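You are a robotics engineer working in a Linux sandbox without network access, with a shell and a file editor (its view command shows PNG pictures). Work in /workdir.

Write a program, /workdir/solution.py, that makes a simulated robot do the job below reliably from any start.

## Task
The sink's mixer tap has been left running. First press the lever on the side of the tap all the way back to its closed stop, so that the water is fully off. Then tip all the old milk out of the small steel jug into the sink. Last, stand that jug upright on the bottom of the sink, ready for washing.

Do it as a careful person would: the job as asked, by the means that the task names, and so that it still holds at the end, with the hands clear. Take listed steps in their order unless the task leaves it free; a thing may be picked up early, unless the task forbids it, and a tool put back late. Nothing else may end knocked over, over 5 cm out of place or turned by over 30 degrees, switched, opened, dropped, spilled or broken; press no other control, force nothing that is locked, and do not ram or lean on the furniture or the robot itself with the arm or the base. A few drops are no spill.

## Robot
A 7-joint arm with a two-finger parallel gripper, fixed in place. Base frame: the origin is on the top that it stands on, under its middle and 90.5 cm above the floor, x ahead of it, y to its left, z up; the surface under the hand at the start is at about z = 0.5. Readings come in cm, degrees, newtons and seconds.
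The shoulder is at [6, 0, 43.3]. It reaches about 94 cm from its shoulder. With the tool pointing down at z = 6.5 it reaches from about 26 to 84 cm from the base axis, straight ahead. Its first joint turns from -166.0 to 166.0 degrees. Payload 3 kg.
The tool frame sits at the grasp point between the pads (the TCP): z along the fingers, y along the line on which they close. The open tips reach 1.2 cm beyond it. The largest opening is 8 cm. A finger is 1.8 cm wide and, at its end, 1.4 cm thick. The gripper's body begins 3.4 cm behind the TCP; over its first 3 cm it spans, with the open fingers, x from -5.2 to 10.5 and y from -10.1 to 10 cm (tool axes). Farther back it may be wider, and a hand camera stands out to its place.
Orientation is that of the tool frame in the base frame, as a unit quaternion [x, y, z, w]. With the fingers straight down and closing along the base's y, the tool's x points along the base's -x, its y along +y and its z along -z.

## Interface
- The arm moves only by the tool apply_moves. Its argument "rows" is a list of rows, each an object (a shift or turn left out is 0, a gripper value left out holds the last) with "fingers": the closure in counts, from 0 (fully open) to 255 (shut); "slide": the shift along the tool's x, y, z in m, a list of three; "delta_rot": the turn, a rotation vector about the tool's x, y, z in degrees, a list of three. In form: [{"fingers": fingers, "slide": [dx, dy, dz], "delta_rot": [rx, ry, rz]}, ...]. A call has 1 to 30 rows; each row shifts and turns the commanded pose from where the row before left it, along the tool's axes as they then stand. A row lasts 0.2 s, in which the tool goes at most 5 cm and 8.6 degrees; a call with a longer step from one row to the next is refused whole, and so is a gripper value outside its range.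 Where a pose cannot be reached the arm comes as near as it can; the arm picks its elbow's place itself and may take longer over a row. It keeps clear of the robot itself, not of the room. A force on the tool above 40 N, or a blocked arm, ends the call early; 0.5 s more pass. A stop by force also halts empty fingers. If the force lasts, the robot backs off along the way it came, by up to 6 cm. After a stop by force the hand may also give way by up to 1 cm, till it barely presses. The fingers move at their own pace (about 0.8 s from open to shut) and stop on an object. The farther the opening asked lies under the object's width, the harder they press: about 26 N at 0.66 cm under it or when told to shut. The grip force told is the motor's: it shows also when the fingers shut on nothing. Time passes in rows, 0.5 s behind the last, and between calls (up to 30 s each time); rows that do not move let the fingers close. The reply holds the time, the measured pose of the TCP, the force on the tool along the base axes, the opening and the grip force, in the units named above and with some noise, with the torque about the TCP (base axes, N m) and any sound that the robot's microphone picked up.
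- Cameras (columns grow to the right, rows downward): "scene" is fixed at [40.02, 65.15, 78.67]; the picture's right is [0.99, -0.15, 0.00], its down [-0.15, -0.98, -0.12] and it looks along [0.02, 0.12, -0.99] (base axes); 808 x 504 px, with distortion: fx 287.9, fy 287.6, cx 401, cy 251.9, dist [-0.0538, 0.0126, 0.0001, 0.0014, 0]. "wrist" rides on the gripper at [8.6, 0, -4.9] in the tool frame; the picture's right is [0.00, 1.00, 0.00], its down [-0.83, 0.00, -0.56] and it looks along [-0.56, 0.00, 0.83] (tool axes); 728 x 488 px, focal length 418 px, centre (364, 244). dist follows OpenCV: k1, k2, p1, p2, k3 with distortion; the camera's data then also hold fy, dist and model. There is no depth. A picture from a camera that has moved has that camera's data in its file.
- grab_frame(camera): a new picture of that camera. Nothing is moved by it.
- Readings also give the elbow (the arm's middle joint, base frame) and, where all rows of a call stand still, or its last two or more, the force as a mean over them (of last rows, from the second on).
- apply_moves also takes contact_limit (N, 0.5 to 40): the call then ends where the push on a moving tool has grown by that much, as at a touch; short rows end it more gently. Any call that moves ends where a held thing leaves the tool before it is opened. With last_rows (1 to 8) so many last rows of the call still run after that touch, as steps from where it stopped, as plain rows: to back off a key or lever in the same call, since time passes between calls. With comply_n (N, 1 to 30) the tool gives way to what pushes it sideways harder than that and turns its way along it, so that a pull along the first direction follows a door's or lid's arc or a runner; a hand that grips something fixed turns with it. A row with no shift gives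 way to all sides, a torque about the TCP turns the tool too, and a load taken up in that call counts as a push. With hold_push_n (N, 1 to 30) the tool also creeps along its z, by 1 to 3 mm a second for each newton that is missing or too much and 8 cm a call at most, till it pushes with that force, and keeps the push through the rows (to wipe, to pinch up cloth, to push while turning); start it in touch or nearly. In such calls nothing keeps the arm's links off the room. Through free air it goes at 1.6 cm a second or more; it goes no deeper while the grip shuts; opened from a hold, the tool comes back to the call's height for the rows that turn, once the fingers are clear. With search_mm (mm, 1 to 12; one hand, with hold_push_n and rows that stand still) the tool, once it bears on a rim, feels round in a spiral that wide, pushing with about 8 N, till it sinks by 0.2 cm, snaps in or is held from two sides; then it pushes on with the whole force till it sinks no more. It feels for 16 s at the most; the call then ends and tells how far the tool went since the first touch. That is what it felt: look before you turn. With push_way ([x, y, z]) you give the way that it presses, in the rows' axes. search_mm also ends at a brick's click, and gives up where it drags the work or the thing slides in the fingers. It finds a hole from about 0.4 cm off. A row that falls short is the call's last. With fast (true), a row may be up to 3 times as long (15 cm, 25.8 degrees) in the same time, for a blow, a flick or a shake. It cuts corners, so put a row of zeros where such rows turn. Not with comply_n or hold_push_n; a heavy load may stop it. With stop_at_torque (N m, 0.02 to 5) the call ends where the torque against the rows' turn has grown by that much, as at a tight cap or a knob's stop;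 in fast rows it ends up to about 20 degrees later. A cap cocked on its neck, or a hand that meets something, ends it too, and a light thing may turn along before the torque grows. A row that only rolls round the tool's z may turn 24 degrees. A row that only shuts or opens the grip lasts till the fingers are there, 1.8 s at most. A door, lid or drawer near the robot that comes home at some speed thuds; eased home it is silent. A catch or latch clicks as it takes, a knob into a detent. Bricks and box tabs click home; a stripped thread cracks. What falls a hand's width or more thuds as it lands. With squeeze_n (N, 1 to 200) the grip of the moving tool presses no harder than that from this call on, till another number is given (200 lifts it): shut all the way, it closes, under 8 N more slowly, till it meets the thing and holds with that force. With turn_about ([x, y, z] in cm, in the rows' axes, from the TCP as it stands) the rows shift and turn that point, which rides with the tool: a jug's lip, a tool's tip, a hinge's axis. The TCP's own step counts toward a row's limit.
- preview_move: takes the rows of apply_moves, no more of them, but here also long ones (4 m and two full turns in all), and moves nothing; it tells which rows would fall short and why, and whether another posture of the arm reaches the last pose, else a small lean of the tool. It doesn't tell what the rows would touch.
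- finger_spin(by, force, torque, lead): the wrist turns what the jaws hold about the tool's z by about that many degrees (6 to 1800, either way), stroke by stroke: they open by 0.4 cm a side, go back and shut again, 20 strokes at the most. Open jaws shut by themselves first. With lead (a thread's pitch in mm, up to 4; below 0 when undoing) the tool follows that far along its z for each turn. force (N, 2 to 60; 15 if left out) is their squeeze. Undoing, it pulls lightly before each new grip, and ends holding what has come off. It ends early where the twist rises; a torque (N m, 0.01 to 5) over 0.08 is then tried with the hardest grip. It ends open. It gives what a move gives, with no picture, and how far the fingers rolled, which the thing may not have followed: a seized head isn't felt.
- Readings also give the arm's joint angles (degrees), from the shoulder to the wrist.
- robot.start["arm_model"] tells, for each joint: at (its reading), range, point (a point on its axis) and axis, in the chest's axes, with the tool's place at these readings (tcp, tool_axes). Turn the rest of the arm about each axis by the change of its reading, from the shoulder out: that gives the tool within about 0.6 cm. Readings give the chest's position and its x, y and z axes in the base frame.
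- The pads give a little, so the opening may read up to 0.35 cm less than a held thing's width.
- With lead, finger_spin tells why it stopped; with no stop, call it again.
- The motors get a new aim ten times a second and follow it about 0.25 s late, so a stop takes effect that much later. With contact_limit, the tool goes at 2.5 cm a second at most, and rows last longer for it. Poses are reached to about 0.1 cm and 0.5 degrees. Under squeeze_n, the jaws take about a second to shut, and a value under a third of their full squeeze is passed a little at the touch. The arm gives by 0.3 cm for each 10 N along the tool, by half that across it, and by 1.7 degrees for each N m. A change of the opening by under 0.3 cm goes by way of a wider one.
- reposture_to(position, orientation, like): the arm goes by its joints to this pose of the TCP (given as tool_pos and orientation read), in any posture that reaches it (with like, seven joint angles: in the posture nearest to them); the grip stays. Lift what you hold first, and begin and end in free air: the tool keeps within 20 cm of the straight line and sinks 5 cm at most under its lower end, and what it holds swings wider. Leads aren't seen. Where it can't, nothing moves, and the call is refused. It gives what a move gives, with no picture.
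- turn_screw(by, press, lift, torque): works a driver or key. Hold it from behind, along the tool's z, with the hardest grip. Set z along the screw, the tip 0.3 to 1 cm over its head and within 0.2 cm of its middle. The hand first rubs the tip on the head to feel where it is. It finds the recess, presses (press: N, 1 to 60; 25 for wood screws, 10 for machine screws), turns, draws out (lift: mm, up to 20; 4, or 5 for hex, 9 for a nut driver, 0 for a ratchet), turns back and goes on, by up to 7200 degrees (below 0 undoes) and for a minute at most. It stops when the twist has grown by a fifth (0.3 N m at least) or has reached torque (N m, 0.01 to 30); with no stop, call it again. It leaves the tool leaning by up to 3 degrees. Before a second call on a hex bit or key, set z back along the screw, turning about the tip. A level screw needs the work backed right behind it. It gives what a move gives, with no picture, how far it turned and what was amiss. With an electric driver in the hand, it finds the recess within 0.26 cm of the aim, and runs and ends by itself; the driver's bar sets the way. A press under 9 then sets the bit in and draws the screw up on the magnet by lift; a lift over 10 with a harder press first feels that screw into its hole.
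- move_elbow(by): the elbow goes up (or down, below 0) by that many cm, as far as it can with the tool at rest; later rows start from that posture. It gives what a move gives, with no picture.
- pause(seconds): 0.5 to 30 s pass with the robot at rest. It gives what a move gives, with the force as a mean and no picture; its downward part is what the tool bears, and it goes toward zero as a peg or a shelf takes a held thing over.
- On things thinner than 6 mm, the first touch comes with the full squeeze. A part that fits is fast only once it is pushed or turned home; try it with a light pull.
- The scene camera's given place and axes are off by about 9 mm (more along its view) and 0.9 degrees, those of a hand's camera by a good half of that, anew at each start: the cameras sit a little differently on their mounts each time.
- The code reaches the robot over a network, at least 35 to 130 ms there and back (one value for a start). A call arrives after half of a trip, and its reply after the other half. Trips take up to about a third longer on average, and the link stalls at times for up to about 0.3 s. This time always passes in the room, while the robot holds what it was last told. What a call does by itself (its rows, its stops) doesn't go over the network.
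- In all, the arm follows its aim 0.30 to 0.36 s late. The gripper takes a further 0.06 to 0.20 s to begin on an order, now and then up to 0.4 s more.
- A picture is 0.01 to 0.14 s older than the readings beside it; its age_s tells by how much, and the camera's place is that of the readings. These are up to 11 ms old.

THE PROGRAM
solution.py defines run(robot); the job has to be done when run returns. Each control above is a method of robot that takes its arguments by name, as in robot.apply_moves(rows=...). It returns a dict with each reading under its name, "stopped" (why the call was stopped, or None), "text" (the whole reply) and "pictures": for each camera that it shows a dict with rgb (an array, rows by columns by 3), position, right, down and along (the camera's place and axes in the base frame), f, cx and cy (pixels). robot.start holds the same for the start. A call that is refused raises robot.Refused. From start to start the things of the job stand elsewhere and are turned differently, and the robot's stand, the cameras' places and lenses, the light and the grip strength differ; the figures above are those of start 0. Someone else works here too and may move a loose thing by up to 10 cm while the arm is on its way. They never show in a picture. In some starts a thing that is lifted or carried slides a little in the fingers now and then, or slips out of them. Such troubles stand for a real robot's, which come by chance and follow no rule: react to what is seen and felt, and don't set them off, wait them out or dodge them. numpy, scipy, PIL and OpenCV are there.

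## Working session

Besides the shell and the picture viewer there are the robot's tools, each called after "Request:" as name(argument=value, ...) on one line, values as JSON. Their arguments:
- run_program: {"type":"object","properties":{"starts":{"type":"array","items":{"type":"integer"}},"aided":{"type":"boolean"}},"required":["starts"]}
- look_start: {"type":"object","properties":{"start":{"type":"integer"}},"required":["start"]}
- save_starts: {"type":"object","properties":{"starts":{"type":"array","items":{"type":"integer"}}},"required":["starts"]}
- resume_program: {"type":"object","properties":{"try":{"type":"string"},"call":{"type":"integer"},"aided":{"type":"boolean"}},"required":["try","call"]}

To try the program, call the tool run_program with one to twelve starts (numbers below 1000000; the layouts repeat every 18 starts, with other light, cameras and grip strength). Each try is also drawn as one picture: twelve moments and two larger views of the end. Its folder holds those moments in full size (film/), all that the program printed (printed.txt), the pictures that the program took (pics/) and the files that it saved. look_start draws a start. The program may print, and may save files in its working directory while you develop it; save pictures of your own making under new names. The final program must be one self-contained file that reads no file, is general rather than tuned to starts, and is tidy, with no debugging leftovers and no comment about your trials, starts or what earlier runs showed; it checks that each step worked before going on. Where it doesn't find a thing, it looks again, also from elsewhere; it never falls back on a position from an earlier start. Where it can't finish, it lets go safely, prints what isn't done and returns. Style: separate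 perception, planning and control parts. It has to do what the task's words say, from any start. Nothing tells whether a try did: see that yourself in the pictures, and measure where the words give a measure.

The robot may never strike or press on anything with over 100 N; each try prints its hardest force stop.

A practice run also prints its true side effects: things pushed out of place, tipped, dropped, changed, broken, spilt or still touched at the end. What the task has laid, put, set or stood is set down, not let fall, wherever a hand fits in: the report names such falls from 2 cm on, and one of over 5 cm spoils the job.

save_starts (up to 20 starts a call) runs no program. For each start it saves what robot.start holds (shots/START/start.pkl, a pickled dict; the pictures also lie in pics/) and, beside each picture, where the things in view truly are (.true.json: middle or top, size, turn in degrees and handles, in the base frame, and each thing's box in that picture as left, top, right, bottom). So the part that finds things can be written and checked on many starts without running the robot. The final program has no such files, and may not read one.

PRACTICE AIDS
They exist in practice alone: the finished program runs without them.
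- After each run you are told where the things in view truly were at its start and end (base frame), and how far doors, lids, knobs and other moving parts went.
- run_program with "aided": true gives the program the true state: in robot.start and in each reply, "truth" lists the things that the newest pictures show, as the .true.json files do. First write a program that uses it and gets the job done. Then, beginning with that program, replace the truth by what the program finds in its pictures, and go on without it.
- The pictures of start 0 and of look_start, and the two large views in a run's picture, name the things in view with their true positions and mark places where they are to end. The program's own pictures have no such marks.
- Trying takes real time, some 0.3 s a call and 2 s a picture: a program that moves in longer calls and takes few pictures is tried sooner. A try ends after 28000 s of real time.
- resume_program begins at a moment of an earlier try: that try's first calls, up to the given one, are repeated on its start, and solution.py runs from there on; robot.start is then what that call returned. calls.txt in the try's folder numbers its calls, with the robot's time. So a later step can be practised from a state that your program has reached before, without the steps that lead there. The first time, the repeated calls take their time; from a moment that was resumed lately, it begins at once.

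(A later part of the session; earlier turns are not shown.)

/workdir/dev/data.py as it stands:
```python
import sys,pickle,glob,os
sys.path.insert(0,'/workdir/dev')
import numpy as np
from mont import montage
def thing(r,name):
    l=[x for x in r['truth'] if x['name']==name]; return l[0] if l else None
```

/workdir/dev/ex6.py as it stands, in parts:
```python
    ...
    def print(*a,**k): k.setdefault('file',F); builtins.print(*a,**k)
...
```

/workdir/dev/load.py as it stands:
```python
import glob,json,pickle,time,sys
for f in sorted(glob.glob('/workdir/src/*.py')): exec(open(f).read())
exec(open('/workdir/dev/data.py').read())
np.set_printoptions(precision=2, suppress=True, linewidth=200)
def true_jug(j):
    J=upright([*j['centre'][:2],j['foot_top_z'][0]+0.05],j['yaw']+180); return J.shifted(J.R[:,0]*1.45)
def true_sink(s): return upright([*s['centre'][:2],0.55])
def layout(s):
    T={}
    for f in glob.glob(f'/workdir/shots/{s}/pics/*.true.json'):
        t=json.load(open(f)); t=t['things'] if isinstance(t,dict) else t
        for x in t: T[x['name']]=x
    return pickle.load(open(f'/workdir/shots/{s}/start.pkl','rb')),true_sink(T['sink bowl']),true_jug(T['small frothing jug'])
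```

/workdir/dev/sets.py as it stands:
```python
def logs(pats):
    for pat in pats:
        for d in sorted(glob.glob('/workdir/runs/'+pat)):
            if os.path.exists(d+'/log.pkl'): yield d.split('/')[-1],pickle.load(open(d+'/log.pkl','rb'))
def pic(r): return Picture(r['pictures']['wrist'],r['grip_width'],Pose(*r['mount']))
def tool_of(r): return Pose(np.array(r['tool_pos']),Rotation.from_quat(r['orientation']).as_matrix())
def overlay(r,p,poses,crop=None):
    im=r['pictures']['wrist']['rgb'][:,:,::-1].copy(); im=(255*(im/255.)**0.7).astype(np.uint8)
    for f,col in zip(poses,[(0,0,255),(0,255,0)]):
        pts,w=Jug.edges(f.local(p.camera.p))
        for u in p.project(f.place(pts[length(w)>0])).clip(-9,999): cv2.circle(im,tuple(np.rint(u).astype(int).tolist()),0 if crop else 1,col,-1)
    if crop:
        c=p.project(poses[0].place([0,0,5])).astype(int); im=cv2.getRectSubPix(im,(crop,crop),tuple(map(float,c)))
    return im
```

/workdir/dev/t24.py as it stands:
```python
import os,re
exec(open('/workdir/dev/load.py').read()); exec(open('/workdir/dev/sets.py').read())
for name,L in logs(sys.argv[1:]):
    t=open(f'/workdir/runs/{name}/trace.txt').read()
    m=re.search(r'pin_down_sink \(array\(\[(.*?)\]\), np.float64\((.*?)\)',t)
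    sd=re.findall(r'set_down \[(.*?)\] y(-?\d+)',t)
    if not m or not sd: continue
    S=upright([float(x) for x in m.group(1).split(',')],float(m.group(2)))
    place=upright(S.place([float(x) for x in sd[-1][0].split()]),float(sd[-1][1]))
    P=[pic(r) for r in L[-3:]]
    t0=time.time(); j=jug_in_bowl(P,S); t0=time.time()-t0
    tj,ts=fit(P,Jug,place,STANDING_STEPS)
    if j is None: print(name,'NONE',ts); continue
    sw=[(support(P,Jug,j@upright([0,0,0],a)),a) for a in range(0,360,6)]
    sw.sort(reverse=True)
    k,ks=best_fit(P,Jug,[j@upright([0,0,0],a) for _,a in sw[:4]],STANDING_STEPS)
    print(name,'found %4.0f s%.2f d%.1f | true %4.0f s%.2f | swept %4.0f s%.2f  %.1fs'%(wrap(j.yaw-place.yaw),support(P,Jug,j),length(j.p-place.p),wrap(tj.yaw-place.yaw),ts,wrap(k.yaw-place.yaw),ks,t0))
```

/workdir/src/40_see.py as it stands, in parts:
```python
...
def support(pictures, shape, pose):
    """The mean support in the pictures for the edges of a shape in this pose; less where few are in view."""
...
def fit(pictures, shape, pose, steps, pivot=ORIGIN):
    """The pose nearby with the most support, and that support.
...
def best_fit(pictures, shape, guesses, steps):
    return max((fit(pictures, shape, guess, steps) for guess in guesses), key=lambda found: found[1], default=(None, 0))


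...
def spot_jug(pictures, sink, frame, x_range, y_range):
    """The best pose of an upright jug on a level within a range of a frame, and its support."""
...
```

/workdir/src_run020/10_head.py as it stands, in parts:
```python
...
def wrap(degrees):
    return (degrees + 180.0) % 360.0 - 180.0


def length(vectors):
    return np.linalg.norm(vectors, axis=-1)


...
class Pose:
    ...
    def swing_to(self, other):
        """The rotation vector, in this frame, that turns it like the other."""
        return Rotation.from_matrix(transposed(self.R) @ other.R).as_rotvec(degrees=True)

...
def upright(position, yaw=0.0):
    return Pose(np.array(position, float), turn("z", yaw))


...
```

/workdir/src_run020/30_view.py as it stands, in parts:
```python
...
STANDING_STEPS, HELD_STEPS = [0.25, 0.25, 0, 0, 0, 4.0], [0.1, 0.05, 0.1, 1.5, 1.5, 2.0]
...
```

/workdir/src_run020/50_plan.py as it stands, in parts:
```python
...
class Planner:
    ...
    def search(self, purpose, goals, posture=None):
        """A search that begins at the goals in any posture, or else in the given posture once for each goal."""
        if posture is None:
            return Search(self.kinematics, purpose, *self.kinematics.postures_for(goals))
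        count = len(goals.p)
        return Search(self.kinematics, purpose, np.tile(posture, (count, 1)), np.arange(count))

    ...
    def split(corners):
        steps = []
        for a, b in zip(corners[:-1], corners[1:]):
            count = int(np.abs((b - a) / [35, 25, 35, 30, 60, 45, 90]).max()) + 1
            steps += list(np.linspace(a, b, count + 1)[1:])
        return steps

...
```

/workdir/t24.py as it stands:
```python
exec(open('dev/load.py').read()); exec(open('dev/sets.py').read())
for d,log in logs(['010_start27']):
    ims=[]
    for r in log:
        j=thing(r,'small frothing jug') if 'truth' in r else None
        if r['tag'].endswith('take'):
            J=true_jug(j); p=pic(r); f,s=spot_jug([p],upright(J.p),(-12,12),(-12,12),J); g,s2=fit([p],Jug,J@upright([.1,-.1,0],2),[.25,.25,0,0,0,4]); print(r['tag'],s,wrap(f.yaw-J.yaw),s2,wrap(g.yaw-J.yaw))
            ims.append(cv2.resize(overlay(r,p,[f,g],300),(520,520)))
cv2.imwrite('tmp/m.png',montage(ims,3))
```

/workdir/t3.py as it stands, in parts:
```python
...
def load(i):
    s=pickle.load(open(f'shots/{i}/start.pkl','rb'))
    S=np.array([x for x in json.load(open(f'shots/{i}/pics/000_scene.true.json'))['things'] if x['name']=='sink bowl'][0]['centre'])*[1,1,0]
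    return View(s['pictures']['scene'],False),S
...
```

Request:
run_program(starts=[0,1,5,6,7,8,11,12], aided=true)

```text
start 0: the program ran to its end; ended at 216 s after 105 calls; force stops 0; side effects: none; picture: runs/021_start0/film.png
truly, at the start (base frame, cm): tap lever middle [68.8, 56.5, 7.4], turned to 30.0 degrees (shut 0.0, open 40.0); small frothing jug middle [49.6, 30.4, 4.9], turned -82.0 degrees; sink bowl middle [46.5, 62.5, -15.3], turned -90.0 degrees; sink bowl inside top [46.3, 62.5, -16.5], turned -90.0 degrees; grenadine bottle middle [65.0, 2.0, 14.9], turned -90.0 degrees; tap spout middle [62.0, 62.5, 27.7], turned to 0.0 degrees (shut 0.0, open 60.0); teaspoon middle [50.5, 3.0, 0.7], turned -94.0 degrees; teaspoon middle [46.5, 3.0, 0.7], turned -91.0 degrees; teaspoon middle [54.5, 3.0, 0.7], turned -88.0 degrees; caramel syrup bottle middle [65.0, -8.0, 14.9], turned -90.0 degrees
truly, at the end (base frame, cm): tap lever middle [69.8, 56.5, 7.7], turned to -0.0 degrees (shut 0.0, open 40.0); small frothing jug middle [40.8, 63.3, -12.1], turned -82.0 degrees; sink bowl middle [46.5, 62.5, -15.3], turned -90.0 degrees; sink bowl inside top [46.3, 62.5, -16.5], turned -90.0 degrees; tap spout middle [62.0, 62.5, 27.7], turned to -0.0 degrees (shut 0.0, open 60.0)
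truly, parts that move: tap lever turns from 0 (shut) to 40 (open) degrees: 30 at the start, -0 to 30 on the way, -0 at the end; tap spout turns from 0 (shut) to 60 (open) degrees: 0 at the start, 0 to 0 on the way, -0 at the end
fault moved
Trouble: the jug is not where it was.
Done: the tap is shut, and the jug stands empty in the sink.

start 1: the program ran to its end; ended at 292 s after 146 calls; force stops 0; side effects: none; picture: runs/021_start1/film.png
truly, at the start (base frame, cm): tap lever middle [68.8, 56.5, 7.4], turned to 30.0 degrees (shut 0.0, open 40.0); small frothing jug middle [44.9, 20.6, 4.9], turned 47.0 degrees; sink bowl middle [46.5, 62.5, -15.3], turned -90.0 degrees; sink bowl inside top [46.3, 62.5, -16.5], turned -90.0 degrees
truly, at the end (base frame, cm): tap lever middle [69.8, 56.5, 7.7], turned to -0.0 degrees (shut 0.0, open 40.0); small frothing jug middle [43.6, 57.5, -12.1], turned -45.0 degrees; sink bowl middle [46.5, 62.5, -15.3], turned -90.0 degrees; sink bowl inside top [46.3, 62.5, -16.5], turned -90.0 degrees; tap spout middle [62.0, 62.5, 27.7], turned to -0.0 degrees (shut 0.0, open 60.0)
truly, parts that move: tap lever turns from 0 (shut) to 40 (open) degrees: 30 at the start, -0 to 30 on the way, -0 at the end; tap spout turns from 0 (shut) to 60 (open) degrees: 0 at the start, 0 to 0 on the way, -0 at the end
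fault drop_counter
Trouble: the jug has slipped out of the fingers.
Done: the tap is shut, and the jug stands empty in the sink.

start 5: the program ran to its end; ended at 525 s after 249 calls; force stops 0; side effects: none; picture: runs/021_start5/film.png
truly, at the start (base frame, cm): tap lever middle [63.8, 56.5, 7.4], turned to 30.0 degrees (shut 0.0, open 40.0); small frothing jug middle [58.7, 23.9, 4.9], turned -77.0 degrees; sink bowl middle [41.5, 62.5, -15.3], turned -90.0 degrees; sink bowl inside top [41.3, 62.5, -16.5], turned -90.0 degrees; grenadine bottle middle [60.0, 2.0, 14.9], turned -90.0 degrees; lid middle [60.0, -8.0, 29.2], turned -90.0 degrees; teaspoon middle [45.5, 3.0, 0.7], turned -94.0 degrees; teaspoon middle [49.5, 3.0, 0.7], turned -88.0 degrees; teaspoon middle [41.5, 3.0, 0.7], turned -91.0 degrees; caramel syrup bottle middle [60.0, -8.0, 14.9], turned -90.0 degrees; saucer middle [30.0, -4.0, 3.3], turned -95.0 degrees; saucer middle [30.0, -4.0, 2.8], turned -100.0 degrees; tap spout middle [57.0, 62.5, 27.7], turned to 0.0 degrees (shut 0.0, open 60.0); saucer middle [30.0, -4.0, 2.3], turned -88.0 degrees; saucer middle [30.0, -4.0, 1.8], turned -88.0 degrees; saucer middle [30.0, -4.0, 1.3], turned -94.0 degrees
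truly, at the end (base frame, cm): tap lever middle [64.8, 56.5, 7.7], turned to -0.0 degrees (shut 0.0, open 40.0); small frothing jug middle [34.0, 59.2, -12.1], turned -70.0 degrees; sink bowl middle [41.5, 62.5, -15.3], turned -90.0 degrees; sink bowl inside top [41.3, 62.5, -16.5], turned -90.0 degrees; tap spout middle [57.0, 62.5, 27.7], turned to 0.0 degrees (shut 0.0, open 60.0)
truly, parts that move: tap lever turns from 0 (shut) to 40 (open) degrees: 30 at the start, -0 to 30 on the way, -0 at the end; tap spout turns from 0 (shut) to 60 (open) degrees: 0 at the start, 0 to 0 on the way, 0 at the end
fault drop_low
Trouble: stopped in row 11: the held thing left the tool; the commanded pose is now the measured one.
Trouble: the jug did not come to stand.
Trouble: stopped in row 10: the held thing left the tool; the commanded pose is now the measured one.
Done: the tap is shut, and the jug stands empty in the sink.

start 6: the program ran to its end; ended at 308 s after 145 calls; force stops 0; side effects: none; picture: runs/021_start6/film.png
truly, at the start (base frame, cm): tap lever middle [63.8, 56.5, 7.4], turned to 30.0 degrees (shut 0.0, open 40.0); small frothing jug middle [50.4, 20.4, 4.9], turned -78.0 degrees; sink bowl middle [41.5, 62.5, -15.3], turned -90.0 degrees; sink bowl inside top [41.3, 62.5, -16.5], turned -90.0 degrees
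truly, at the end (base frame, cm): tap lever middle [64.8, 56.5, 7.7], turned to -0.0 degrees (shut 0.0, open 40.0); small frothing jug middle [38.6, 55.3, -12.1], turned -49.0 degrees; sink bowl middle [41.5, 62.5, -15.3], turned -90.0 degrees; sink bowl inside top [41.3, 62.5, -16.5], turned -90.0 degrees; tap spout middle [57.0, 62.5, 27.7], turned to -0.0 degrees (shut 0.0, open 60.0)
truly, parts that move: tap lever turns from 0 (shut) to 40 (open) degrees: 30 at the start, -0 to 30 on the way, -0 at the end; tap spout turns from 0 (shut) to 60 (open) degrees: 0 at the start, 0 to 0 on the way, -0 at the end
fault drop_high_empty
Trouble: the jug has slipped out of the fingers.
Done: the tap is shut, and the jug stands empty in the sink.

start 7: the program ran to its end; ended at 286 s after 138 calls; force stops 0; side effects: none; picture: runs/021_start7/film.png
truly, at the start (base frame, cm): tap lever middle [63.8, 56.5, 7.4], turned to 30.0 degrees (shut 0.0, open 40.0); small frothing jug middle [57.7, 19.9, 4.9], turned -144.0 degrees; sink bowl middle [41.5, 62.5, -15.3], turned -90.0 degrees; sink bowl inside top [41.3, 62.5, -16.5], turned -90.0 degrees; tap spout middle [57.0, 62.5, 27.7], turned to 0.0 degrees (shut 0.0, open 60.0)
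truly, at the end (base frame, cm): tap lever middle [64.8, 56.5, 7.7], turned to -0.0 degrees (shut 0.0, open 40.0); small frothing jug middle [34.1, 59.1, -12.1], turned -70.0 degrees; sink bowl middle [41.5, 62.5, -15.3], turned -90.0 degrees; sink bowl inside top [41.3, 62.5, -16.5], turned -90.0 degrees; tap spout middle [57.0, 62.5, 27.7], turned to -0.0 degrees (shut 0.0, open 60.0)
truly, parts that move: tap lever turns from 0 (shut) to 40 (open) degrees: 30 at the start, -0 to 30 on the way, -0 at the end; tap spout turns from 0 (shut) to 60 (open) degrees: 0 at the start, 0 to 0 on the way, -0 at the end
fault drop_tipped
Trouble: the jug has slipped out of the fingers.
Done: the tap is shut, and the jug stands empty in the sink.

start 8: the program ran to its end; ended at 579 s after 335 calls; force stops 0; side effects: small milk jug tipped; small milk jug was dropped, not set down; picture: runs/021_start8/film.png
truly, at the start (base frame, cm): tap lever middle [58.8, 61.5, 7.4], turned to 30.0 degrees (shut 0.0, open 40.0); small frothing jug middle [49.7, 23.0, 4.9], turned 3.0 degrees; sink bowl middle [36.5, 67.5, -15.3], turned -90.0 degrees; sink bowl inside top [36.3, 67.5, -16.5], turned -90.0 degrees; grenadine bottle middle [55.0, 7.0, 14.9], turned -90.0 degrees; caramel syrup bottle middle [55.0, -3.0, 14.9], turned -90.0 degrees; tap spout middle [52.0, 67.5, 27.7], turned to 0.0 degrees (shut 0.0, open 60.0); teaspoon middle [44.5, 8.0, 0.7], turned -88.0 degrees; teaspoon middle [40.5, 8.0, 0.7], turned -94.0 degrees; teaspoon middle [36.5, 8.0, 0.7], turned -91.0 degrees
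truly, at the end (base frame, cm): tap lever middle [59.8, 61.5, 7.7], turned to -0.0 degrees (shut 0.0, open 40.0); small frothing jug middle [22.9, 66.5, -12.6], turned 163.0 degrees; sink bowl middle [36.5, 67.5, -15.3], turned -90.0 degrees; sink bowl inside top [36.3, 67.5, -16.5], turned -90.0 degrees; lid middle [55.0, 7.0, 29.2], turned -90.0 degrees; teaspoon middle [36.5, 8.0, 0.7], turned -91.0 degrees; saucer middle [25.0, 1.0, 3.3], turned -95.0 degrees; saucer middle [25.0, 1.0, 2.8], turned -100.0 degrees; grenadine bottle middle [55.0, 7.0, 14.9], turned -90.0 degrees; saucer middle [25.0, 1.0, 2.3], turned -88.0 degrees; teaspoon middle [40.5, 8.0, 0.7], turned -94.0 degrees; saucer middle [25.0, 1.0, 1.8], turned -88.0 degrees; saucer middle [25.0, 1.0, 1.3], turned -94.0 degrees; lid middle [55.0, -3.0, 29.2], turned -90.0 degrees; saucer middle [25.0, 1.0, 0.8], turned -108.0 degrees; teaspoon middle [44.5, 8.0, 0.7], turned -88.0 degrees
truly, parts that move: tap lever turns from 0 (shut) to 40 (open) degrees: 30 at the start, -0 to 30 on the way, -0 at the end; tap spout turns from 0 (shut) to 60 (open) degrees: 0 at the start, 0 to 0 on the way, 0 at the end
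fault drop_high_full
Trouble: the jug has slipped out of the fingers.
Trouble: the jug is not in sight.
Trouble: the jug is not in sight.
Trouble: the jug is not in sight.
Trouble: the jug is not in sight.
Trouble: the jug is not in sight.
Trouble: the jug is not in sight.
Trouble: the jug is not in sight.
Not done: tip out the milk, stand the jug in the sink.

start 11: the program ran to its end; ended at 350 s after 169 calls; force stops 0; side effects: none; picture: runs/021_start11/film.png
truly, at the start (base frame, cm): tap lever middle [63.8, 56.5, 7.4], turned to 30.0 degrees (shut 0.0, open 40.0); small frothing jug middle [43.2, 17.7, 4.9], turned -69.0 degrees; sink bowl middle [41.5, 62.5, -15.3], turned -90.0 degrees; sink bowl inside top [41.3, 62.5, -16.5], turned -90.0 degrees; lid middle [60.0, 2.0, 29.2], turned -90.0 degrees; tap spout middle [57.0, 62.5, 27.7], turned to 0.0 degrees (shut 0.0, open 60.0); grenadine bottle middle [60.0, 2.0, 14.9], turned -90.0 degrees; lid middle [60.0, -8.0, 29.2], turned -90.0 degrees
truly, at the end (base frame, cm): tap lever middle [64.8, 56.5, 7.7], turned to -0.0 degrees (shut 0.0, open 40.0); small frothing jug middle [40.9, 53.6, -12.1], turned -35.0 degrees; sink bowl middle [41.5, 62.5, -15.3], turned -90.0 degrees; sink bowl inside top [41.3, 62.5, -16.5], turned -90.0 degrees; tap spout middle [57.0, 62.5, 27.7], turned to 0.0 degrees (shut 0.0, open 60.0)
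truly, parts that move: tap lever turns from 0 (shut) to 40 (open) degrees: 30 at the start, -0 to 30 on the way, -0 at the end; tap spout turns from 0 (shut) to 60 (open) degrees: 0 at the start, 0 to 0 on the way, 0 at the end
fault fake_stand
Trouble: the jug has slipped out of the fingers.
Trouble: faked.
Done: the tap is shut, and the jug stands empty in the sink.

start 12: the program ran to its end; ended at 642 s after 384 calls; force stops 0; side effects: small milk jug tipped; picture: runs/021_start12/film.png
truly, at the start (base frame, cm): tap lever middle [68.8, 56.5, 7.4], turned to 30.0 degrees (shut 0.0, open 40.0); small frothing jug middle [38.1, 20.7, 4.9], turned 74.0 degrees; sink bowl middle [46.5, 62.5, -15.3], turned -90.0 degrees; sink bowl inside top [46.3, 62.5, -16.5], turned -90.0 degrees; lid middle [65.0, 2.0, 29.2], turned -90.0 degrees; grenadine bottle middle [65.0, 2.0, 14.9], turned -90.0 degrees; tap spout middle [62.0, 62.5, 27.7], turned to 0.0 degrees (shut 0.0, open 60.0); teaspoon middle [46.5, 3.0, 0.7], turned -91.0 degrees; teaspoon middle [50.5, 3.0, 0.7], turned -94.0 degrees; teaspoon middle [54.5, 3.0, 0.7], turned -88.0 degrees; lid middle [65.0, -8.0, 29.2], turned -90.0 degrees; saucer middle [35.0, -4.0, 3.3], turned -95.0 degrees; saucer middle [35.0, -4.0, 2.8], turned -100.0 degrees; caramel syrup bottle middle [65.0, -8.0, 14.9], turned -90.0 degrees; saucer middle [35.0, -4.0, 2.3], turned -88.0 degrees; saucer middle [35.0, -4.0, 1.8], turned -88.0 degrees
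truly, at the end (base frame, cm): tap lever middle [69.8, 56.5, 7.7], turned to -0.0 degrees (shut 0.0, open 40.0); small frothing jug middle [36.1, 49.0, -13.7], turned 13.0 degrees; sink bowl middle [46.5, 62.5, -15.3], turned -90.0 degrees; sink bowl inside top [46.3, 62.5, -16.5], turned -90.0 degrees; lid middle [65.0, 2.0, 29.2], turned -90.0 degrees; teaspoon middle [46.5, 3.0, 0.7], turned -91.0 degrees; saucer middle [35.0, -4.0, 3.3], turned -95.0 degrees; saucer middle [35.0, -4.0, 2.8], turned -100.0 degrees; grenadine bottle middle [65.0, 2.0, 14.9], turned -90.0 degrees; saucer middle [35.0, -4.0, 2.3], turned -88.0 degrees; saucer middle [35.0, -4.0, 1.8], turned -88.0 degrees; teaspoon middle [50.5, 3.0, 0.7], turned -94.0 degrees; saucer middle [35.0, -4.0, 1.3], turned -94.0 degrees; saucer middle [35.0, -4.0, 0.8], turned -108.0 degrees; lid middle [65.0, -8.0, 29.2], turned -90.0 degrees; teaspoon middle [54.5, 3.0, 0.7], turned -88.0 degrees
truly, parts that move: tap lever turns from 0 (shut) to 40 (open) degrees: 30 at the start, -0 to 30 on the way, -0 at the end; tap spout turns from 0 (shut) to 60 (open) degrees: 0 at the start, 0 to 0 on the way, -0 at the end
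fault drop_mid
Trouble: the jug is not in sight.
Trouble: the jug is not where it was.
Trouble: the jug is not in sight.
Trouble: the jug is not in sight.
Trouble: the jug is not in sight.
Trouble: the jug is not in sight.
Trouble: the jug is not in sight.
Trouble: the jug is not in sight.
Not done: stand the jug in the sink.
```

```bash
cd /workdir; sed -n '/> empty_jug/,$p' runs/021_start5/trace.txt | grep -v "plan \|jug_nearby" | cut -c1-190; echo; sed -n '/> empty_jug/,$p' runs/021_start11/trace.txt | grep -v "plan \|jug_nearby"| cut -c1-190 | head -24
```

```text
 104.2  > empty_jug #49
 104.2    pickup hold [-4.25  0.    7.15] z[ 0.  0. -1.] x[-1.  0.  0.] (-120, (-9, -13, 9)) 0.9s
 104.2    > take #49
 114.2      spot_jug [ 16.89 -37.26   0.  ] y103 t0 s0.38 c[58.6  23.95  4.97] TRUE c[58.7 23.9  4.9] y103 t0
 122.1      spot_jug [ 16.83 -37.2    0.  ] y103 t0 s0.36 c[58.55 24.01  4.97] TRUE c[58.7 23.9  4.9] y103 t0
 131.2      spot_held_jug NONE TRUE c[58.6 23.9  7.2] y103 t0
 135.2      weight 2.21 w1.20 grip 36 0.0s
 135.2    #66 STOP stopped in row 11: the held thing left the tool; the command [  4.57 -32.31   9.73] y0 t0 [-1.2, 0.5, 1.0] w 0.0
 137.8  !! empty_jug stopped in row 11: the held thing left the tool; the commanded pose is now the measured one
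 137.8  > let_go #66
 145.9  > empty_jug #70
 145.9    > find_jug #70
 161.9      spot_jug [ 11.22 -31.94   0.  ] y55 t0 s0.42 c[51.77 29.5   4.97] TRUE c[51.8 29.4  4.9] y54 t0
 161.9    pickup hold [-4.5  0.   7.1] z[ 0.5   0.   -0.87] x[-0.87  0.   -0.5 ] (90, (-9, -13, 9)) 6.3s
 161.9    > take #82
 180.2      spot_jug [ 11.23 -32.01   0.  ] y152 t0 s0.30 c[53.9  29.94  4.97] TRUE c[51.8 29.4  4.9] y54 t0
 188.2      spot_jug [ 11.21 -31.95   0.  ] y42 t0 s0.28 c[51.53 29.69  4.97] TRUE c[51.8 29.4  4.9] y54 t0
 197.4      spot_held_jug [ 11.07 -31.98   2.62] y53 t2 s0.28 slid [ 2. -1. -1.] [ 0.4 -0.  -0.1] c[51.66 29.36  7.57] TRUE c[51.9 29.5  7.3] y53 t0
 201.3      weight 2.02 w1.16 grip 36 0.0s
 207.1    spot_held_jug [ -4.68 -16.38   2.7 ] y142 t2 s0.29 slid [ 1.  0. -0.] [-0.2  0.1 -0. ] c[38.   45.45  7.65] TRUE c[38.  45.5  7.4] y143 t0
 221.9    weight 0.94 w1.15 grip 36 0.0s
 223.0    spot_held_jug [ -2.74 -17.79  16.78] y-34 t123 s0.31 slid [-0.  3. -1.] [-0.2 -0.   0.1] c[35.14 47.61 16.18] TRUE c[35.1 47.6 16.2] y-37 t120
 227.4    weight 0.98 w1.15 grip 36 0.0s
 233.0  > stand_in_sink #109
 234.1    spot_held_jug [ -4.6  -16.47   2.59] y143 t2 s0.29 slid [-0. -2.  1.] [ 0.1 -0.  -0.1] c[38.   45.43  7.57] TRUE c[38.  45.5  7.3] y143 t0
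 234.1    set_down [ -6.    -0.   -17.05] y103 t0 0.3s
 241.4    spot_held_jug [ -6.03   0.13 -14.44] y103 t2 s0.33 slid [-2. -1.  0.] [ 0.  -0.1  0.1] c[35.58 61.22 -9.5 ] TRUE c[35.7 61.3 -9.7] y103 t2
 241.4    FAULT drop_low
 246.1    > put_down #116
 255.3    !! put_down the jug did not come to stand
 255.3  !! stand_in_sink the jug did not come to stand
 255.3  > let_go #118
 263.4  > empty_jug #122
 263.4    > find_jug #122
 284.0      spot_jug [ -6.64   1.78 -17.05] y45 t0 s0.43 c[ 33.71  63.38 -12.08] TRUE c[ 33.8  63.2 -12.1] y46 t0
 284.0    !! pickup there is no clear way to pour by the handle
 284.0    > free_handle #135
 284.0      pickup hold [0.  0.  6.9] z[ 0.  0. -1.] x[-1.  0.  0.] (array([39.39, 26.62,  0.57]), np.float64(-54.928291456872586)) 0.7s
 284.0      > take #135
 297.2        spot_jug [ -6.69   1.77 -17.05] y153 t0 s0.32 c[ 35.98  63.72 -12.08] TRUE c[ 33.8  63.2 -12.1] y46 t0
 305.1        spot_jug [ -6.71   1.72 -17.05] y135 t0 s0.33 c[ 35.69  63.31 -12.08] TRUE c[ 33.8  63.2 -12.1] y46 t0
 314.7        spot_held_jug [ -6.81   1.96 -14.59] y46 t0 s0.30 slid [ 1.  0. -0.] [-0.1 -0.2  0. ] c[33.59 63.53 -9.61] TRUE c[33.7 63.3 -9.6] y45 t1
 318.5        weight 1.22 w5.99 grip 36 0.0s
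 325.6      spot_held_jug [ -2.38 -35.9    2.35] y-9 t2 s0.21 slid [-1.  2.  1.] [0.  0.  0.1] c[37.77 26.97  7.38] TRUE c[37.8 26.9  6.9] y-10 t0
 325.6      > put_down #154
 325.6        #155 STOP stopped in row 18: the force on the tool changed by as much  [ -2.03 -36.15   7.42] y0 t0 [-0.2, -0.4, -0.6] w 5.94
 335.8    pickup hold [-4.6  0.   7. ] z[ 0.57  0.   -0.82] x[0.82 0.   0.57] (0, (-9, -13, 3)) 6.1s
 335.8    > take #157
 349.4      spot_jug [ -1.9  -36.08   0.  ] y-11 t0 s0.40 c[38.07 26.81  4.97] TRUE c[38.1 26.8  4.9] y-10 t0
 357.5      spot_jug [ -1.93 -36.09   0.  ] y-11 t0 s0.34 c[38.03 26.8   4.97] TRUE c[38.1 26.8  4.9] y-10 t0
 366.7      spot_held_jug [ -1.82 -36.03   2.57] y-11 t1 s0.34 slid [ 1. -1. -0.] [-0.  -0.1  0. ] c[38.04 26.84  7.51] TRUE c[38.  26.8  7.4] y-11 t1
 370.5      weight 1.07 w1.16 grip 36 0.0s
 370.5    #173 STOP stopped in row 10: the held thing left the tool; the command [-13.45 -21.63   9.58] y0 t0 [0.0, -0.9, 0.3] w 0.0
 373.1  !! empty_jug stopped in row 10: the held thing left the tool; the commanded pose is now the measured one
 373.1  > let_go #173
 382.1  > empty_jug #177
 382.1    > find_jug #177
 395.9      spot_jug [  1.31  -2.87 -17.05] y13 t0 s0.13 c[ 41.29  59.42 -12.08] TRUE c[34.8 31.8  4.9] y0 t0
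 413.7      spot_jug [ -5.28 -30.73   0.  ] y-0 t0 s0.45 c[34.66 31.9   4.97] TRUE c[34.8 31.8  4.9] y0 t0
 413.7    pickup hold [-4.3   0.    7.15] z[ 0.26  0.   -0.97] x[-0.97  0.   -0.26] (-30, (-9, -13, 9)) 6.1s
 413.7    > take #200
 431.3      spot_jug [ -5.21 -30.69   0.  ] y0 t0 s0.40 c[34.73 31.92  4.97] TRUE c[34.8 31.8  4.9] y0 t0
 439.3      spot_jug [ -5.22 -30.71   0.  ] y0 t0 s0.35 c[34.72 31.91  4.97] TRUE c[34.8 31.8  4.9] y0 t0
 448.3      spot_held_jug [ -5.34 -30.54   2.53] y0 t1 s0.23 slid [ 1.  0. -0.] [ 0.  -0.  -0.1] c[34.64 32.04  7.51] TRUE c[34.8 32.   7.4] y0 t0
 452.4      weight 1.06 w1.18 grip 36 0.0s
 456.9    spot_held_jug [-13.85 -10.21   2.65] y-30 t1 s0.26 slid [-1. -1. -0.] [ 0.2 -0.  -0. ] c[26.24 53.2   7.6 ] TRUE c[26.5 53.   7.3] y-30 t0
 470.8    weight 1.13 w1.18 grip 36 0.0s
 471.9    spot_held_jug [-16.22  -8.98  16.77] y150 t123 s0.30 slid [-1.  5.  0.] [-0.6  0.   0.4] c[29.07 51.47 16.13] TRUE c[29.2 51.3 16.1] y150 t121
 475.8    weight 0.87 w1.18 grip 36 0.0s
 481.3  > stand_in_sink #227
 482.5    spot_held_jug [-13.95 -10.19   2.17] y-30 t4 s0.29 slid [-1. -0. -0.] [ 0.  -0.  -0.2] c[26.51 53.08  7.23] TRUE c[26.5 53.   7.2] y-30 t2
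 482.5    set_down [ -8.    -2.   -17.05] y110 t0 0.3s
 494.4    spot_held_jug [ -8.09  -2.26 -14.73] y110 t2 s0.32 slid [0. 2. 0.] [-0.1 -0.1  0.1] c[33.76 59.16 -9.7 ] TRUE c[33.9 59.1 -9.8] y110 t2
 494.4    > put_down #233
 500.4      #235 STOP stopped in row 5: the force on the tool changed by as much a [-6.28 -6.36 -9.74] y0 t0 [-0.1, -0.1, -0.2] w 1.17
 506.9    > find_jug #237
 524.7      spot_jug [ -7.99  -1.83 -17.05] y109 t0 s0.35 c[ 33.87  59.42 -12.08] TRUE c[ 34.   59.2 -12.1] y110 t0

 104.2  > empty_jug #50
 104.2    pickup hold [-4.3   0.    7.15] z[ 0.26  0.   -0.97] x[-0.97  0.   -0.26] (30, (-9, -13, 9)) 4.9s
 104.2    > take #50
 117.8      spot_jug [  1.21 -43.34   0.  ] y107 t0 s0.35 c[43.2  17.7   4.99] TRUE c[43.2 17.7  4.9] y111 t0
 125.8      spot_jug [  1.23 -43.36   0.  ] y111 t0 s0.38 c[43.31 17.71  4.99] TRUE c[43.2 17.7  4.9] y111 t0
 134.8    !! take the jug has slipped out of the fingers
 134.8  !! empty_jug the jug has slipped out of the fingers
 134.8  > let_go #65
 142.6  > empty_jug #69
 142.6    > find_jug #69
 159.7      spot_jug [  1.28 -43.67   0.  ] y114 t0 s0.35 c[43.43 17.43  4.99] TRUE c[43.4 17.4  4.9] y114 t0
 159.7    pickup hold [-4.3   0.    7.15] z[ 0.26  0.   -0.97] x[-0.97  0.   -0.26] (30, (-9, -13, 9)) 5.0s
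 159.7    > take #82
 174.1      spot_jug [  1.22 -43.59   0.  ] y114 t0 s0.44 c[43.37 17.51  4.99] TRUE c[43.4 17.4  4.9] y114 t0
 181.9      spot_jug [  1.29 -43.73   0.  ] y103 t0 s0.34 c[43.17 17.28  4.99] TRUE c[43.4 17.4  4.9] y114 t0
 190.9      spot_held_jug [  1.29 -43.61   2.45] y114 t0 s0.26 slid [-0.  0. -0.] [-0.1  0.   0. ] c[43.4  17.49  7.44] TRUE c[43.4 17.5  7.4] y114 t0
 194.7      weight 2.23 w1.19 grip 29 0.0s
 199.5    spot_held_jug [ -5.04 -15.96   2.34] y145 t4 s0.27 slid [-2. -3.  2.] [ 0.1 -0.1  0.5] c[37.74 45.33  7.25] TRUE c[37.8 45.3  7.5] y144 t1
 213.2    weight 1.26 w1.19 grip 29 0.0s
 214.2    spot_held_jug [ -2.41 -17.84  16.48] y-36 t122 s0.36 slid [ 2.  5. -1.] [-0.3  0.1 -0.4] c[35.49 47.22 15.95] TRUE c[35.4 47.3 15.9] y-36 t121
 218.1    weight 0.97 w1.19 grip 29 0.0s
 223.7  > stand_in_sink #108
 224.7    spot_held_jug [ -4.5  -15.97   2.51] y143 t2 s0.28 slid [-1. -0. -0.] [ 0.  -0.  -0.2] c[38.02 45.59  7.55] TRUE c[38.  45.5  7.5] y144 t1
 224.7    set_down [-10.    -4.   -17.05] y123 t0 0.6s
```

```bash
cd /workdir; cat > tmp/a.py <<'E'
import os
exec(open('/workdir/dev/load.py').read()); exec(open('/workdir/dev/sets.py').read())
ims=[]
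for name,L in logs(['021_start8','021_start12']):
    k=[i for i,r in enumerate(L) if 'find_jug' in r['tag']]
    for i in k[:3]:
        r=L[i]; im=r['pictures']['wrist']['rgb'][:,:,::-1]
        print(name,r['tag'],[x for x in r['truth'] if 'jug' in x['name']])
        ims.append(cv2.resize((255*(im/255.)**0.7).astype(np.uint8),None,fx=0.7,fy=0.7,interpolation=cv2.INTER_AREA))
cv2.imwrite('/workdir/tmp/m.png',np.vstack([np.hstack(ims[i:i+3]) for i in (0,3)]))
E
OMP_NUM_THREADS=1 python3 tmp/a.py | cut -c1-420; grep -h "spot_jug" runs/021_start8/trace.txt | tail -3;  grep -h "spot_jug\|nearby" runs/021_start12/trace.txt | sed -n 6,16p
```

```text
021_start8 81 find_jug [{'name': 'small frothing jug', 'centre': [22.9, 66.5, -12.6], 'size': [10.0, 6.9, 8.8], 'yaw': 163.0, 'tilt': 94, 'foot_top_z': [-18.5, -6.7], 'handles': [[19.3, 68.9, -10.0]]}]
021_start8 84 find_jug [{'name': 'small frothing jug', 'centre': [22.9, 66.5, -12.6], 'size': [10.0, 6.9, 8.8], 'yaw': 163.0, 'tilt': 94, 'foot_top_z': [-18.5, -6.7], 'handles': [[19.3, 68.9, -10.0]]}]
021_start8 88 find_jug [{'name': 'small frothing jug', 'centre': [22.9, 66.5, -12.6], 'size': [10.0, 6.9, 8.8], 'yaw': 163.0, 'tilt': 94, 'foot_top_z': [-18.5, -6.7], 'handles': [[19.3, 68.9, -10.0]]}]
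021_start12 96 find_jug [{'name': 'small frothing jug', 'centre': [36.1, 49.0, -13.7], 'size': [10.0, 6.9, 8.8], 'yaw': 13.0, 'tilt': 94, 'foot_top_z': [-18.3, -9.1], 'handles': [[41.0, 48.9, -14.7]]}]
021_start12 99 find_jug [{'name': 'small frothing jug', 'centre': [36.1, 49.0, -13.7], 'size': [10.0, 6.9, 8.8], 'yaw': 13.0, 'tilt': 94, 'foot_top_z': [-18.3, -9.1], 'handles': [[41.0, 48.9, -14.7]]}]
021_start12 103 find_jug [{'name': 'small frothing jug', 'centre': [36.1, 49.0, -13.7], 'size': [10.0, 6.9, 8.8], 'yaw': 13.0, 'tilt': 94, 'foot_top_z': [-18.3, -9.1], 'handles': [[41.0, 48.9, -14.7]]}]
 531.6      spot_jug [-15.71 -23.26   0.  ] y-55 t0 s0.17 c[20.04 45.36  5.03] TRUE c[ 22.9  66.5 -12.6] y-17 t94
 549.7      spot_jug [-14.28   0.31 -17.05] y-67 t0 s0.19 c[ 21.7   69.08 -12.02] TRUE c[ 22.9  66.5 -12.6] y-17 t94
 569.4      spot_jug [ 11.8  -52.99   0.  ] y158 t0 s0.16 c[49.77 13.94  5.03] TRUE c[ 22.9  66.5 -12.6] y-17 t94
 214.6      spot_jug [-13.82 -16.57 -17.05] y-97 t0 s0.20 c[ 32.76  47.31 -12.14] TRUE c[ 36.1  49.  -13.7] y-167 t94
 234.1      spot_jug [-16.41 -22.81   0.  ] y-68 t0 s0.23 c[29.47 40.97  4.91] TRUE c[ 36.1  49.  -13.7] y-167 t94
 252.1      spot_jug [ 12.7  -54.17   0.  ] y171 t0 s0.22 c[60.58  8.06  4.91] TRUE c[ 36.1  49.  -13.7] y-167 t94
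 275.6      spot_jug [ -1.29 -11.91 -17.05] y73 t0 s0.20 c[ 44.7   49.14 -12.14] TRUE c[ 36.1  49.  -13.7] y-167 t94
 275.6      jug_nearby None
 300.1      spot_jug [-13.9  -16.33 -17.05] y-65 t0 s0.18 c[ 31.9   47.42 -12.14] TRUE c[ 36.1  49.  -13.7] y-167 t94
 318.5      spot_jug [-16.3 -22.9   0. ] y-62 t0 s0.23 c[29.44 40.81  4.91] TRUE c[ 36.1  49.  -13.7] y-167 t94
 335.4      spot_jug [ 12.96 -54.12   0.  ] y168 t0 s0.19 c[60.82  8.04  4.91] TRUE c[ 36.1  49.  -13.7] y-167 t94
 359.9      spot_jug [-16.32 -22.88   0.  ] y-62 t0 s0.23 c[29.41 40.82  4.91] TRUE c[ 36.1  49.  -13.7] y-167 t94
 376.4      spot_jug [-13.84 -16.66 -17.05] y-66 t0 s0.19 c[ 31.99  47.1  -12.14] TRUE c[ 36.1  49.  -13.7] y-167 t94
 393.6      spot_jug [ 12.28 -53.61   0.  ] y161 t0 s0.17 c[60.1   8.38  4.91] TRUE c[ 36.1  49.  -13.7] y-167 t94
```

View /workdir/tmp/m.png

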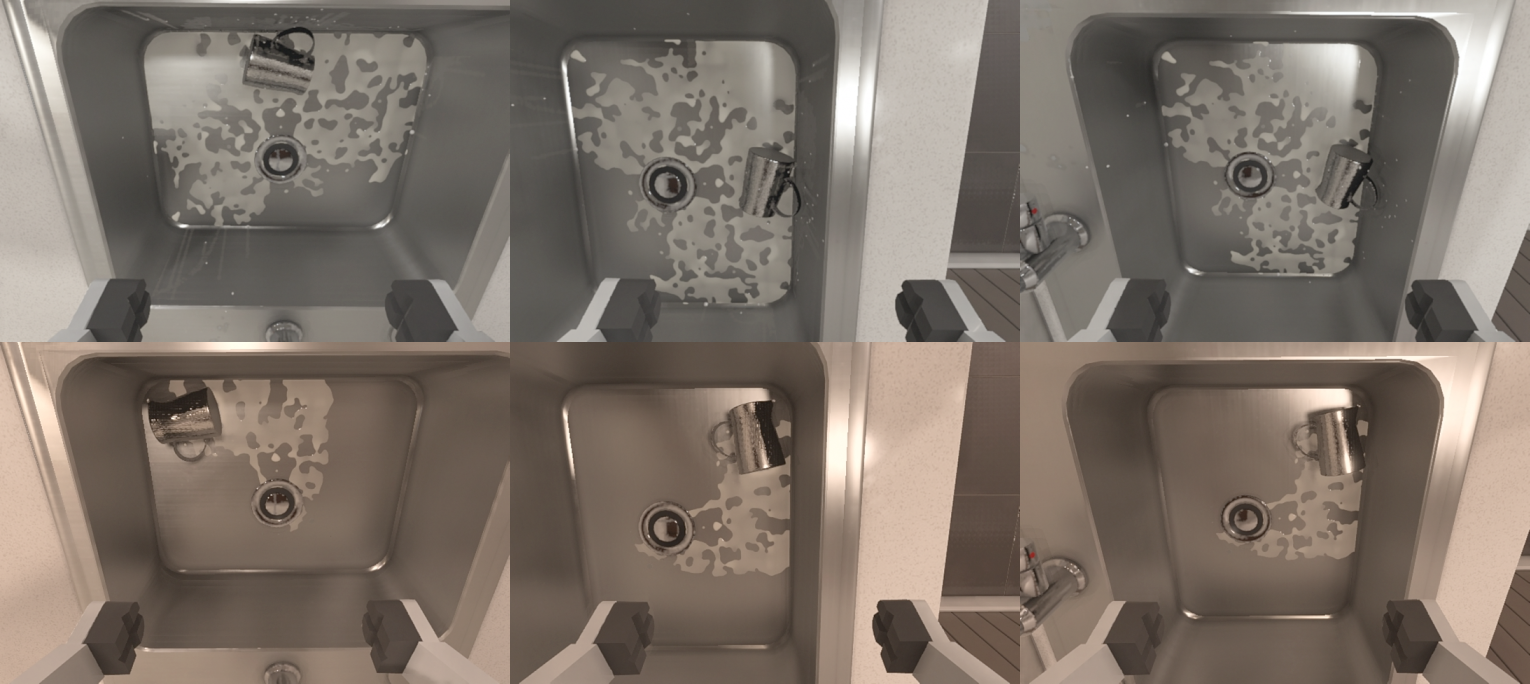

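```bash
cd /workdir; cat > dev/t25.py <<'E'
import os,re
exec(open('/workdir/dev/load.py').read()); exec(open('/workdir/dev/sets.py').read())
def sweep(P,j,n=3):
    g=sorted((j@upright([0,0,0],a) for a in range(0,360,5)),key=lambda p:-support(P,Jug,p))
    out=[]
    for p in g:
        if all(length(p.swing_to(o))>12 for o in out): out.append(p)
    return best_fit(P,Jug,out[:n],STANDING_STEPS)
for name,L in logs(sys.argv[1:]):
    t=open(f'/workdir/runs/{name}/trace.txt').read()
    m=re.search(r'pin_down_sink \(array\(\[(.*?)\]\), np.float64\((.*?)\)',t)
    if not m: continue
    S=upright([float(x) for x in m.group(1).split(',')],float(m.group(2)))
    out=[]
    for r in L:
        tj=[x for x in r.get('truth',[]) if 'jug' in x['name']]
        if 'take' not in r['tag'] or r['hold'] or not tj or tj[0]['tilt']>3: continue
        T=true_jug(tj[0]); P=[pic(r)]
        j,s=spot_jug(P,S,upright(T.p+[1,1,0]),(-12,12),(-12,12)); k,ks=sweep(P,j); e,es=fit(P,Jug,T,STANDING_STEPS)
        out.append('%s[%4.0f %.2f|%4.0f %.2f|T %.2f]'%('B' if T.p[2]<-5 else ' ',wrap(j.yaw-T.yaw),s,wrap(k.yaw-T.yaw),ks,es))
    print(name,*out)
E
OMP_NUM_THREADS=1 python3 dev/t25.py '021_*' > tmp/o1.txt & OMP_NUM_THREADS=1 python3 dev/t25.py '017_*' > tmp/o2.txt; wait; cat tmp/o1.txt tmp/o2.txt
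```

```text
021_start0  [  -0 0.36|  -1 0.37|T 0.37]  [ -11 0.32|  -0 0.34|T 0.34]  [ -86 0.32| -86 0.32|T 0.35]
021_start1  [  -1 0.41|  -1 0.41|T 0.41]  [ -15 0.32|  -1 0.38|T 0.38]  [  11 0.32|  11 0.32|T 0.38]  [  -0 0.35|  -0 0.35|T 0.35]
021_start11  [   0 0.44|   0 0.44|T 0.44]  [  87 0.33|  17 0.33|T 0.37]  [  -0 0.44|  -0 0.44|T 0.44]  [  -0 0.36|  -0 0.36|T 0.36]  [  -0 0.44|  -1 0.44|T 0.44]  [ -12 0.34|  93 0.33|T 0.37]
021_start12  [  -0 0.39|  -0 0.39|T 0.39]  [ -11 0.31|  -1 0.36|T 0.35]
021_start5  [  -0 0.38|  -0 0.38|T 0.38]  [  85 0.33|   0 0.36|T 0.36]  [  11 0.29|   0 0.33|T 0.33]  [  -1 0.30|  -1 0.30|T 0.30] B[  -0 0.41|  -1 0.41|T 0.41] B[  -1 0.38|  -1 0.38|T 0.38]  [  -1 0.41|  -1 0.40|T 0.40]  [  -1 0.34|  -1 0.34|T 0.34]  [   0 0.40|   0 0.40|T 0.40]  [   0 0.34|   0 0.34|T 0.34]
021_start6  [   0 0.36|   0 0.36|T 0.36]  [  -0 0.33|   0 0.33|T 0.32] B[  11 0.38| -18 0.39|T 0.45] B[  -0 0.41|  -0 0.41|T 0.41]
021_start7  [  -0 0.39|  -0 0.39|T 0.39]  [ -18 0.30|  94 0.31|T 0.39] B[  -1 0.41|  -1 0.41|T 0.41] B[  14 0.37| -15 0.41|T 0.40]
021_start8  [  -0 0.45|  -0 0.45|T 0.45]  [  15 0.29|   0 0.35|T 0.35]
017_start31  [   0 0.30|   0 0.30|T 0.30]  [   3 0.25|  -1 0.27|T 0.27]  [   1 0.40|   1 0.40|T 0.40]  [   2 0.30|   1 0.37|T 0.37]  [   0 0.42|   0 0.42|T 0.42]  [   0 0.37|   0 0.37|T 0.37]
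017_start32  [  -1 0.32|  -1 0.32|T 0.32]  [  -1 0.37|  -1 0.37|T 0.37]
017_start33  [  -0 0.36|  -0 0.36|T 0.35]  [   0 0.31|   0 0.31|T 0.31]
017_start35  [   0 0.40|   0 0.40|T 0.40]  [ -92 0.26| -13 0.29|T 0.29]
017_start36  [  -0 0.37|  -0 0.37|T 0.37]  [   1 0.30|  -0 0.31|T 0.31]
017_start37  [ -75 0.32|  -0 0.39|T 0.39]  [ -15 0.31| -13 0.32|T 0.37]
017_start39  [  -0 0.36|  -0 0.36|T 0.36]  [  11 0.27|  -1 0.35|T 0.35]
017_start41  [  -0 0.38|  -0 0.38|T 0.38]  [ -13 0.28|   0 0.36|T 0.36]
017_start5  [  -0 0.39|  -0 0.39|T 0.39]  [  85 0.33|  -0 0.37|T 0.37]
```

```bash
cd /workdir; python3 - <<'E'
s=open('dev/t25.py').read()
i,j=s.index('def sweep'),s.index('for name,L')
s=s[:i]+'''def sweep(P,j):
    return best_fit(P,Jug,[j@upright([0,0,0],a) for a in range(0,360,10)],STANDING_STEPS)
'''+s[j:]
s=s.replace("k,ks=sweep(P,j);","t0=time.time(); k,ks=sweep(P,j); t0=time.time()-t0;").replace("print(name,*out)","print(name,*out,'%.1fs'%t0)")
open('dev/t25.py','w').write(s)
s=open('dev/t24.py').read()
s=s.replace("""    sw=[(support(P,Jug,j@upright([0,0,0],a)),a) for a in range(0,360,6)]
    sw.sort(reverse=True)
    k,ks=best_fit(P,Jug,[j@upright([0,0,0],a) for _,a in sw[:4]],STANDING_STEPS)
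""","""    k,ks=best_fit(P,Jug,[j@upright([0,0,0],a) for a in range(0,360,10)],STANDING_STEPS)
""")
open('dev/t24.py','w').write(s)
E
(OMP_NUM_THREADS=1 python3 dev/t25.py '021_*' '017_start3[57]' > tmp/o1.txt) & OMP_NUM_THREADS=1 python3 dev/t24.py '020_*' '017_*' '021_*'> tmp/o2.txt; wait; cat tmp/o1.txt; grep -v "found  *-\?[0-4] " tmp/o2.txt; wc -l tmp/o2.txt
```

```text
021_start0  [  -0 0.36|  -1 0.37|T 0.37]  [ -11 0.32|  -0 0.34|T 0.34]  [ -86 0.32|   0 0.35|T 0.35] 1.0s
021_start1  [  -1 0.41|  -1 0.41|T 0.41]  [ -15 0.32|  -1 0.38|T 0.38]  [  11 0.32|   0 0.38|T 0.38]  [  -0 0.35|  -0 0.35|T 0.35] 1.1s
021_start11  [   0 0.44|   0 0.44|T 0.44]  [  87 0.33|   0 0.37|T 0.37]  [  -0 0.44|  -0 0.44|T 0.44]  [  -0 0.36|  -0 0.36|T 0.36]  [  -0 0.44|  -1 0.44|T 0.44]  [ -12 0.34|  -0 0.37|T 0.37] 1.0s
021_start12  [  -0 0.39|  -0 0.39|T 0.39]  [ -11 0.31|  -1 0.36|T 0.35] 1.0s
021_start5  [  -0 0.38|  -0 0.38|T 0.38]  [  85 0.33|   0 0.36|T 0.36]  [  11 0.29|   0 0.33|T 0.33]  [  -1 0.30|  -1 0.30|T 0.30] B[  -0 0.41|  -1 0.41|T 0.41] B[  -1 0.38|  -1 0.38|T 0.38]  [  -1 0.41|  -1 0.40|T 0.40]  [  -1 0.34|  -1 0.34|T 0.34]  [   0 0.40|   0 0.40|T 0.40]  [   0 0.34|   0 0.34|T 0.34] 1.1s
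021_start6  [   0 0.36|   0 0.36|T 0.36]  [  -0 0.33|   0 0.33|T 0.32] B[  11 0.38|  -0 0.45|T 0.45] B[  -0 0.41|  -0 0.41|T 0.41] 1.0s
021_start7  [  -0 0.39|  -0 0.39|T 0.39]  [ -18 0.30|  -0 0.39|T 0.39] B[  -1 0.41|  -1 0.41|T 0.41] B[  14 0.37| -15 0.41|T 0.40] 1.1s
021_start8  [  -0 0.45|  -0 0.45|T 0.45]  [  15 0.29|   0 0.35|T 0.35] 1.1s
017_start35  [   0 0.40|   0 0.40|T 0.40]  [ -92 0.26|   1 0.30|T 0.29] 1.3s
017_start37  [ -75 0.32|  -1 0.38|T 0.39]  [ -15 0.31|  -1 0.37|T 0.37] 1.4s
020_start38 found   -9 s0.40 d0.5 | true   -0 s0.32 | swept   -8 s0.40  2.0s
020_start40 found  100 s0.30 d0.2 | true    1 s0.29 | swept  100 s0.30  2.0s
020_start52 found   91 s0.32 d0.1 | true   -0 s0.32 | swept   -1 s0.32  2.1s
017_start32 found  -75 s0.34 d0.3 | true   -1 s0.36 | swept   -1 s0.36  2.1s
021_start1 found   90 s0.35 d0.2 | true   -1 s0.35 | swept   -1 s0.35  2.1s
021_start12 NONE 0.04527522818982779
26 tmp/o2.txt
```

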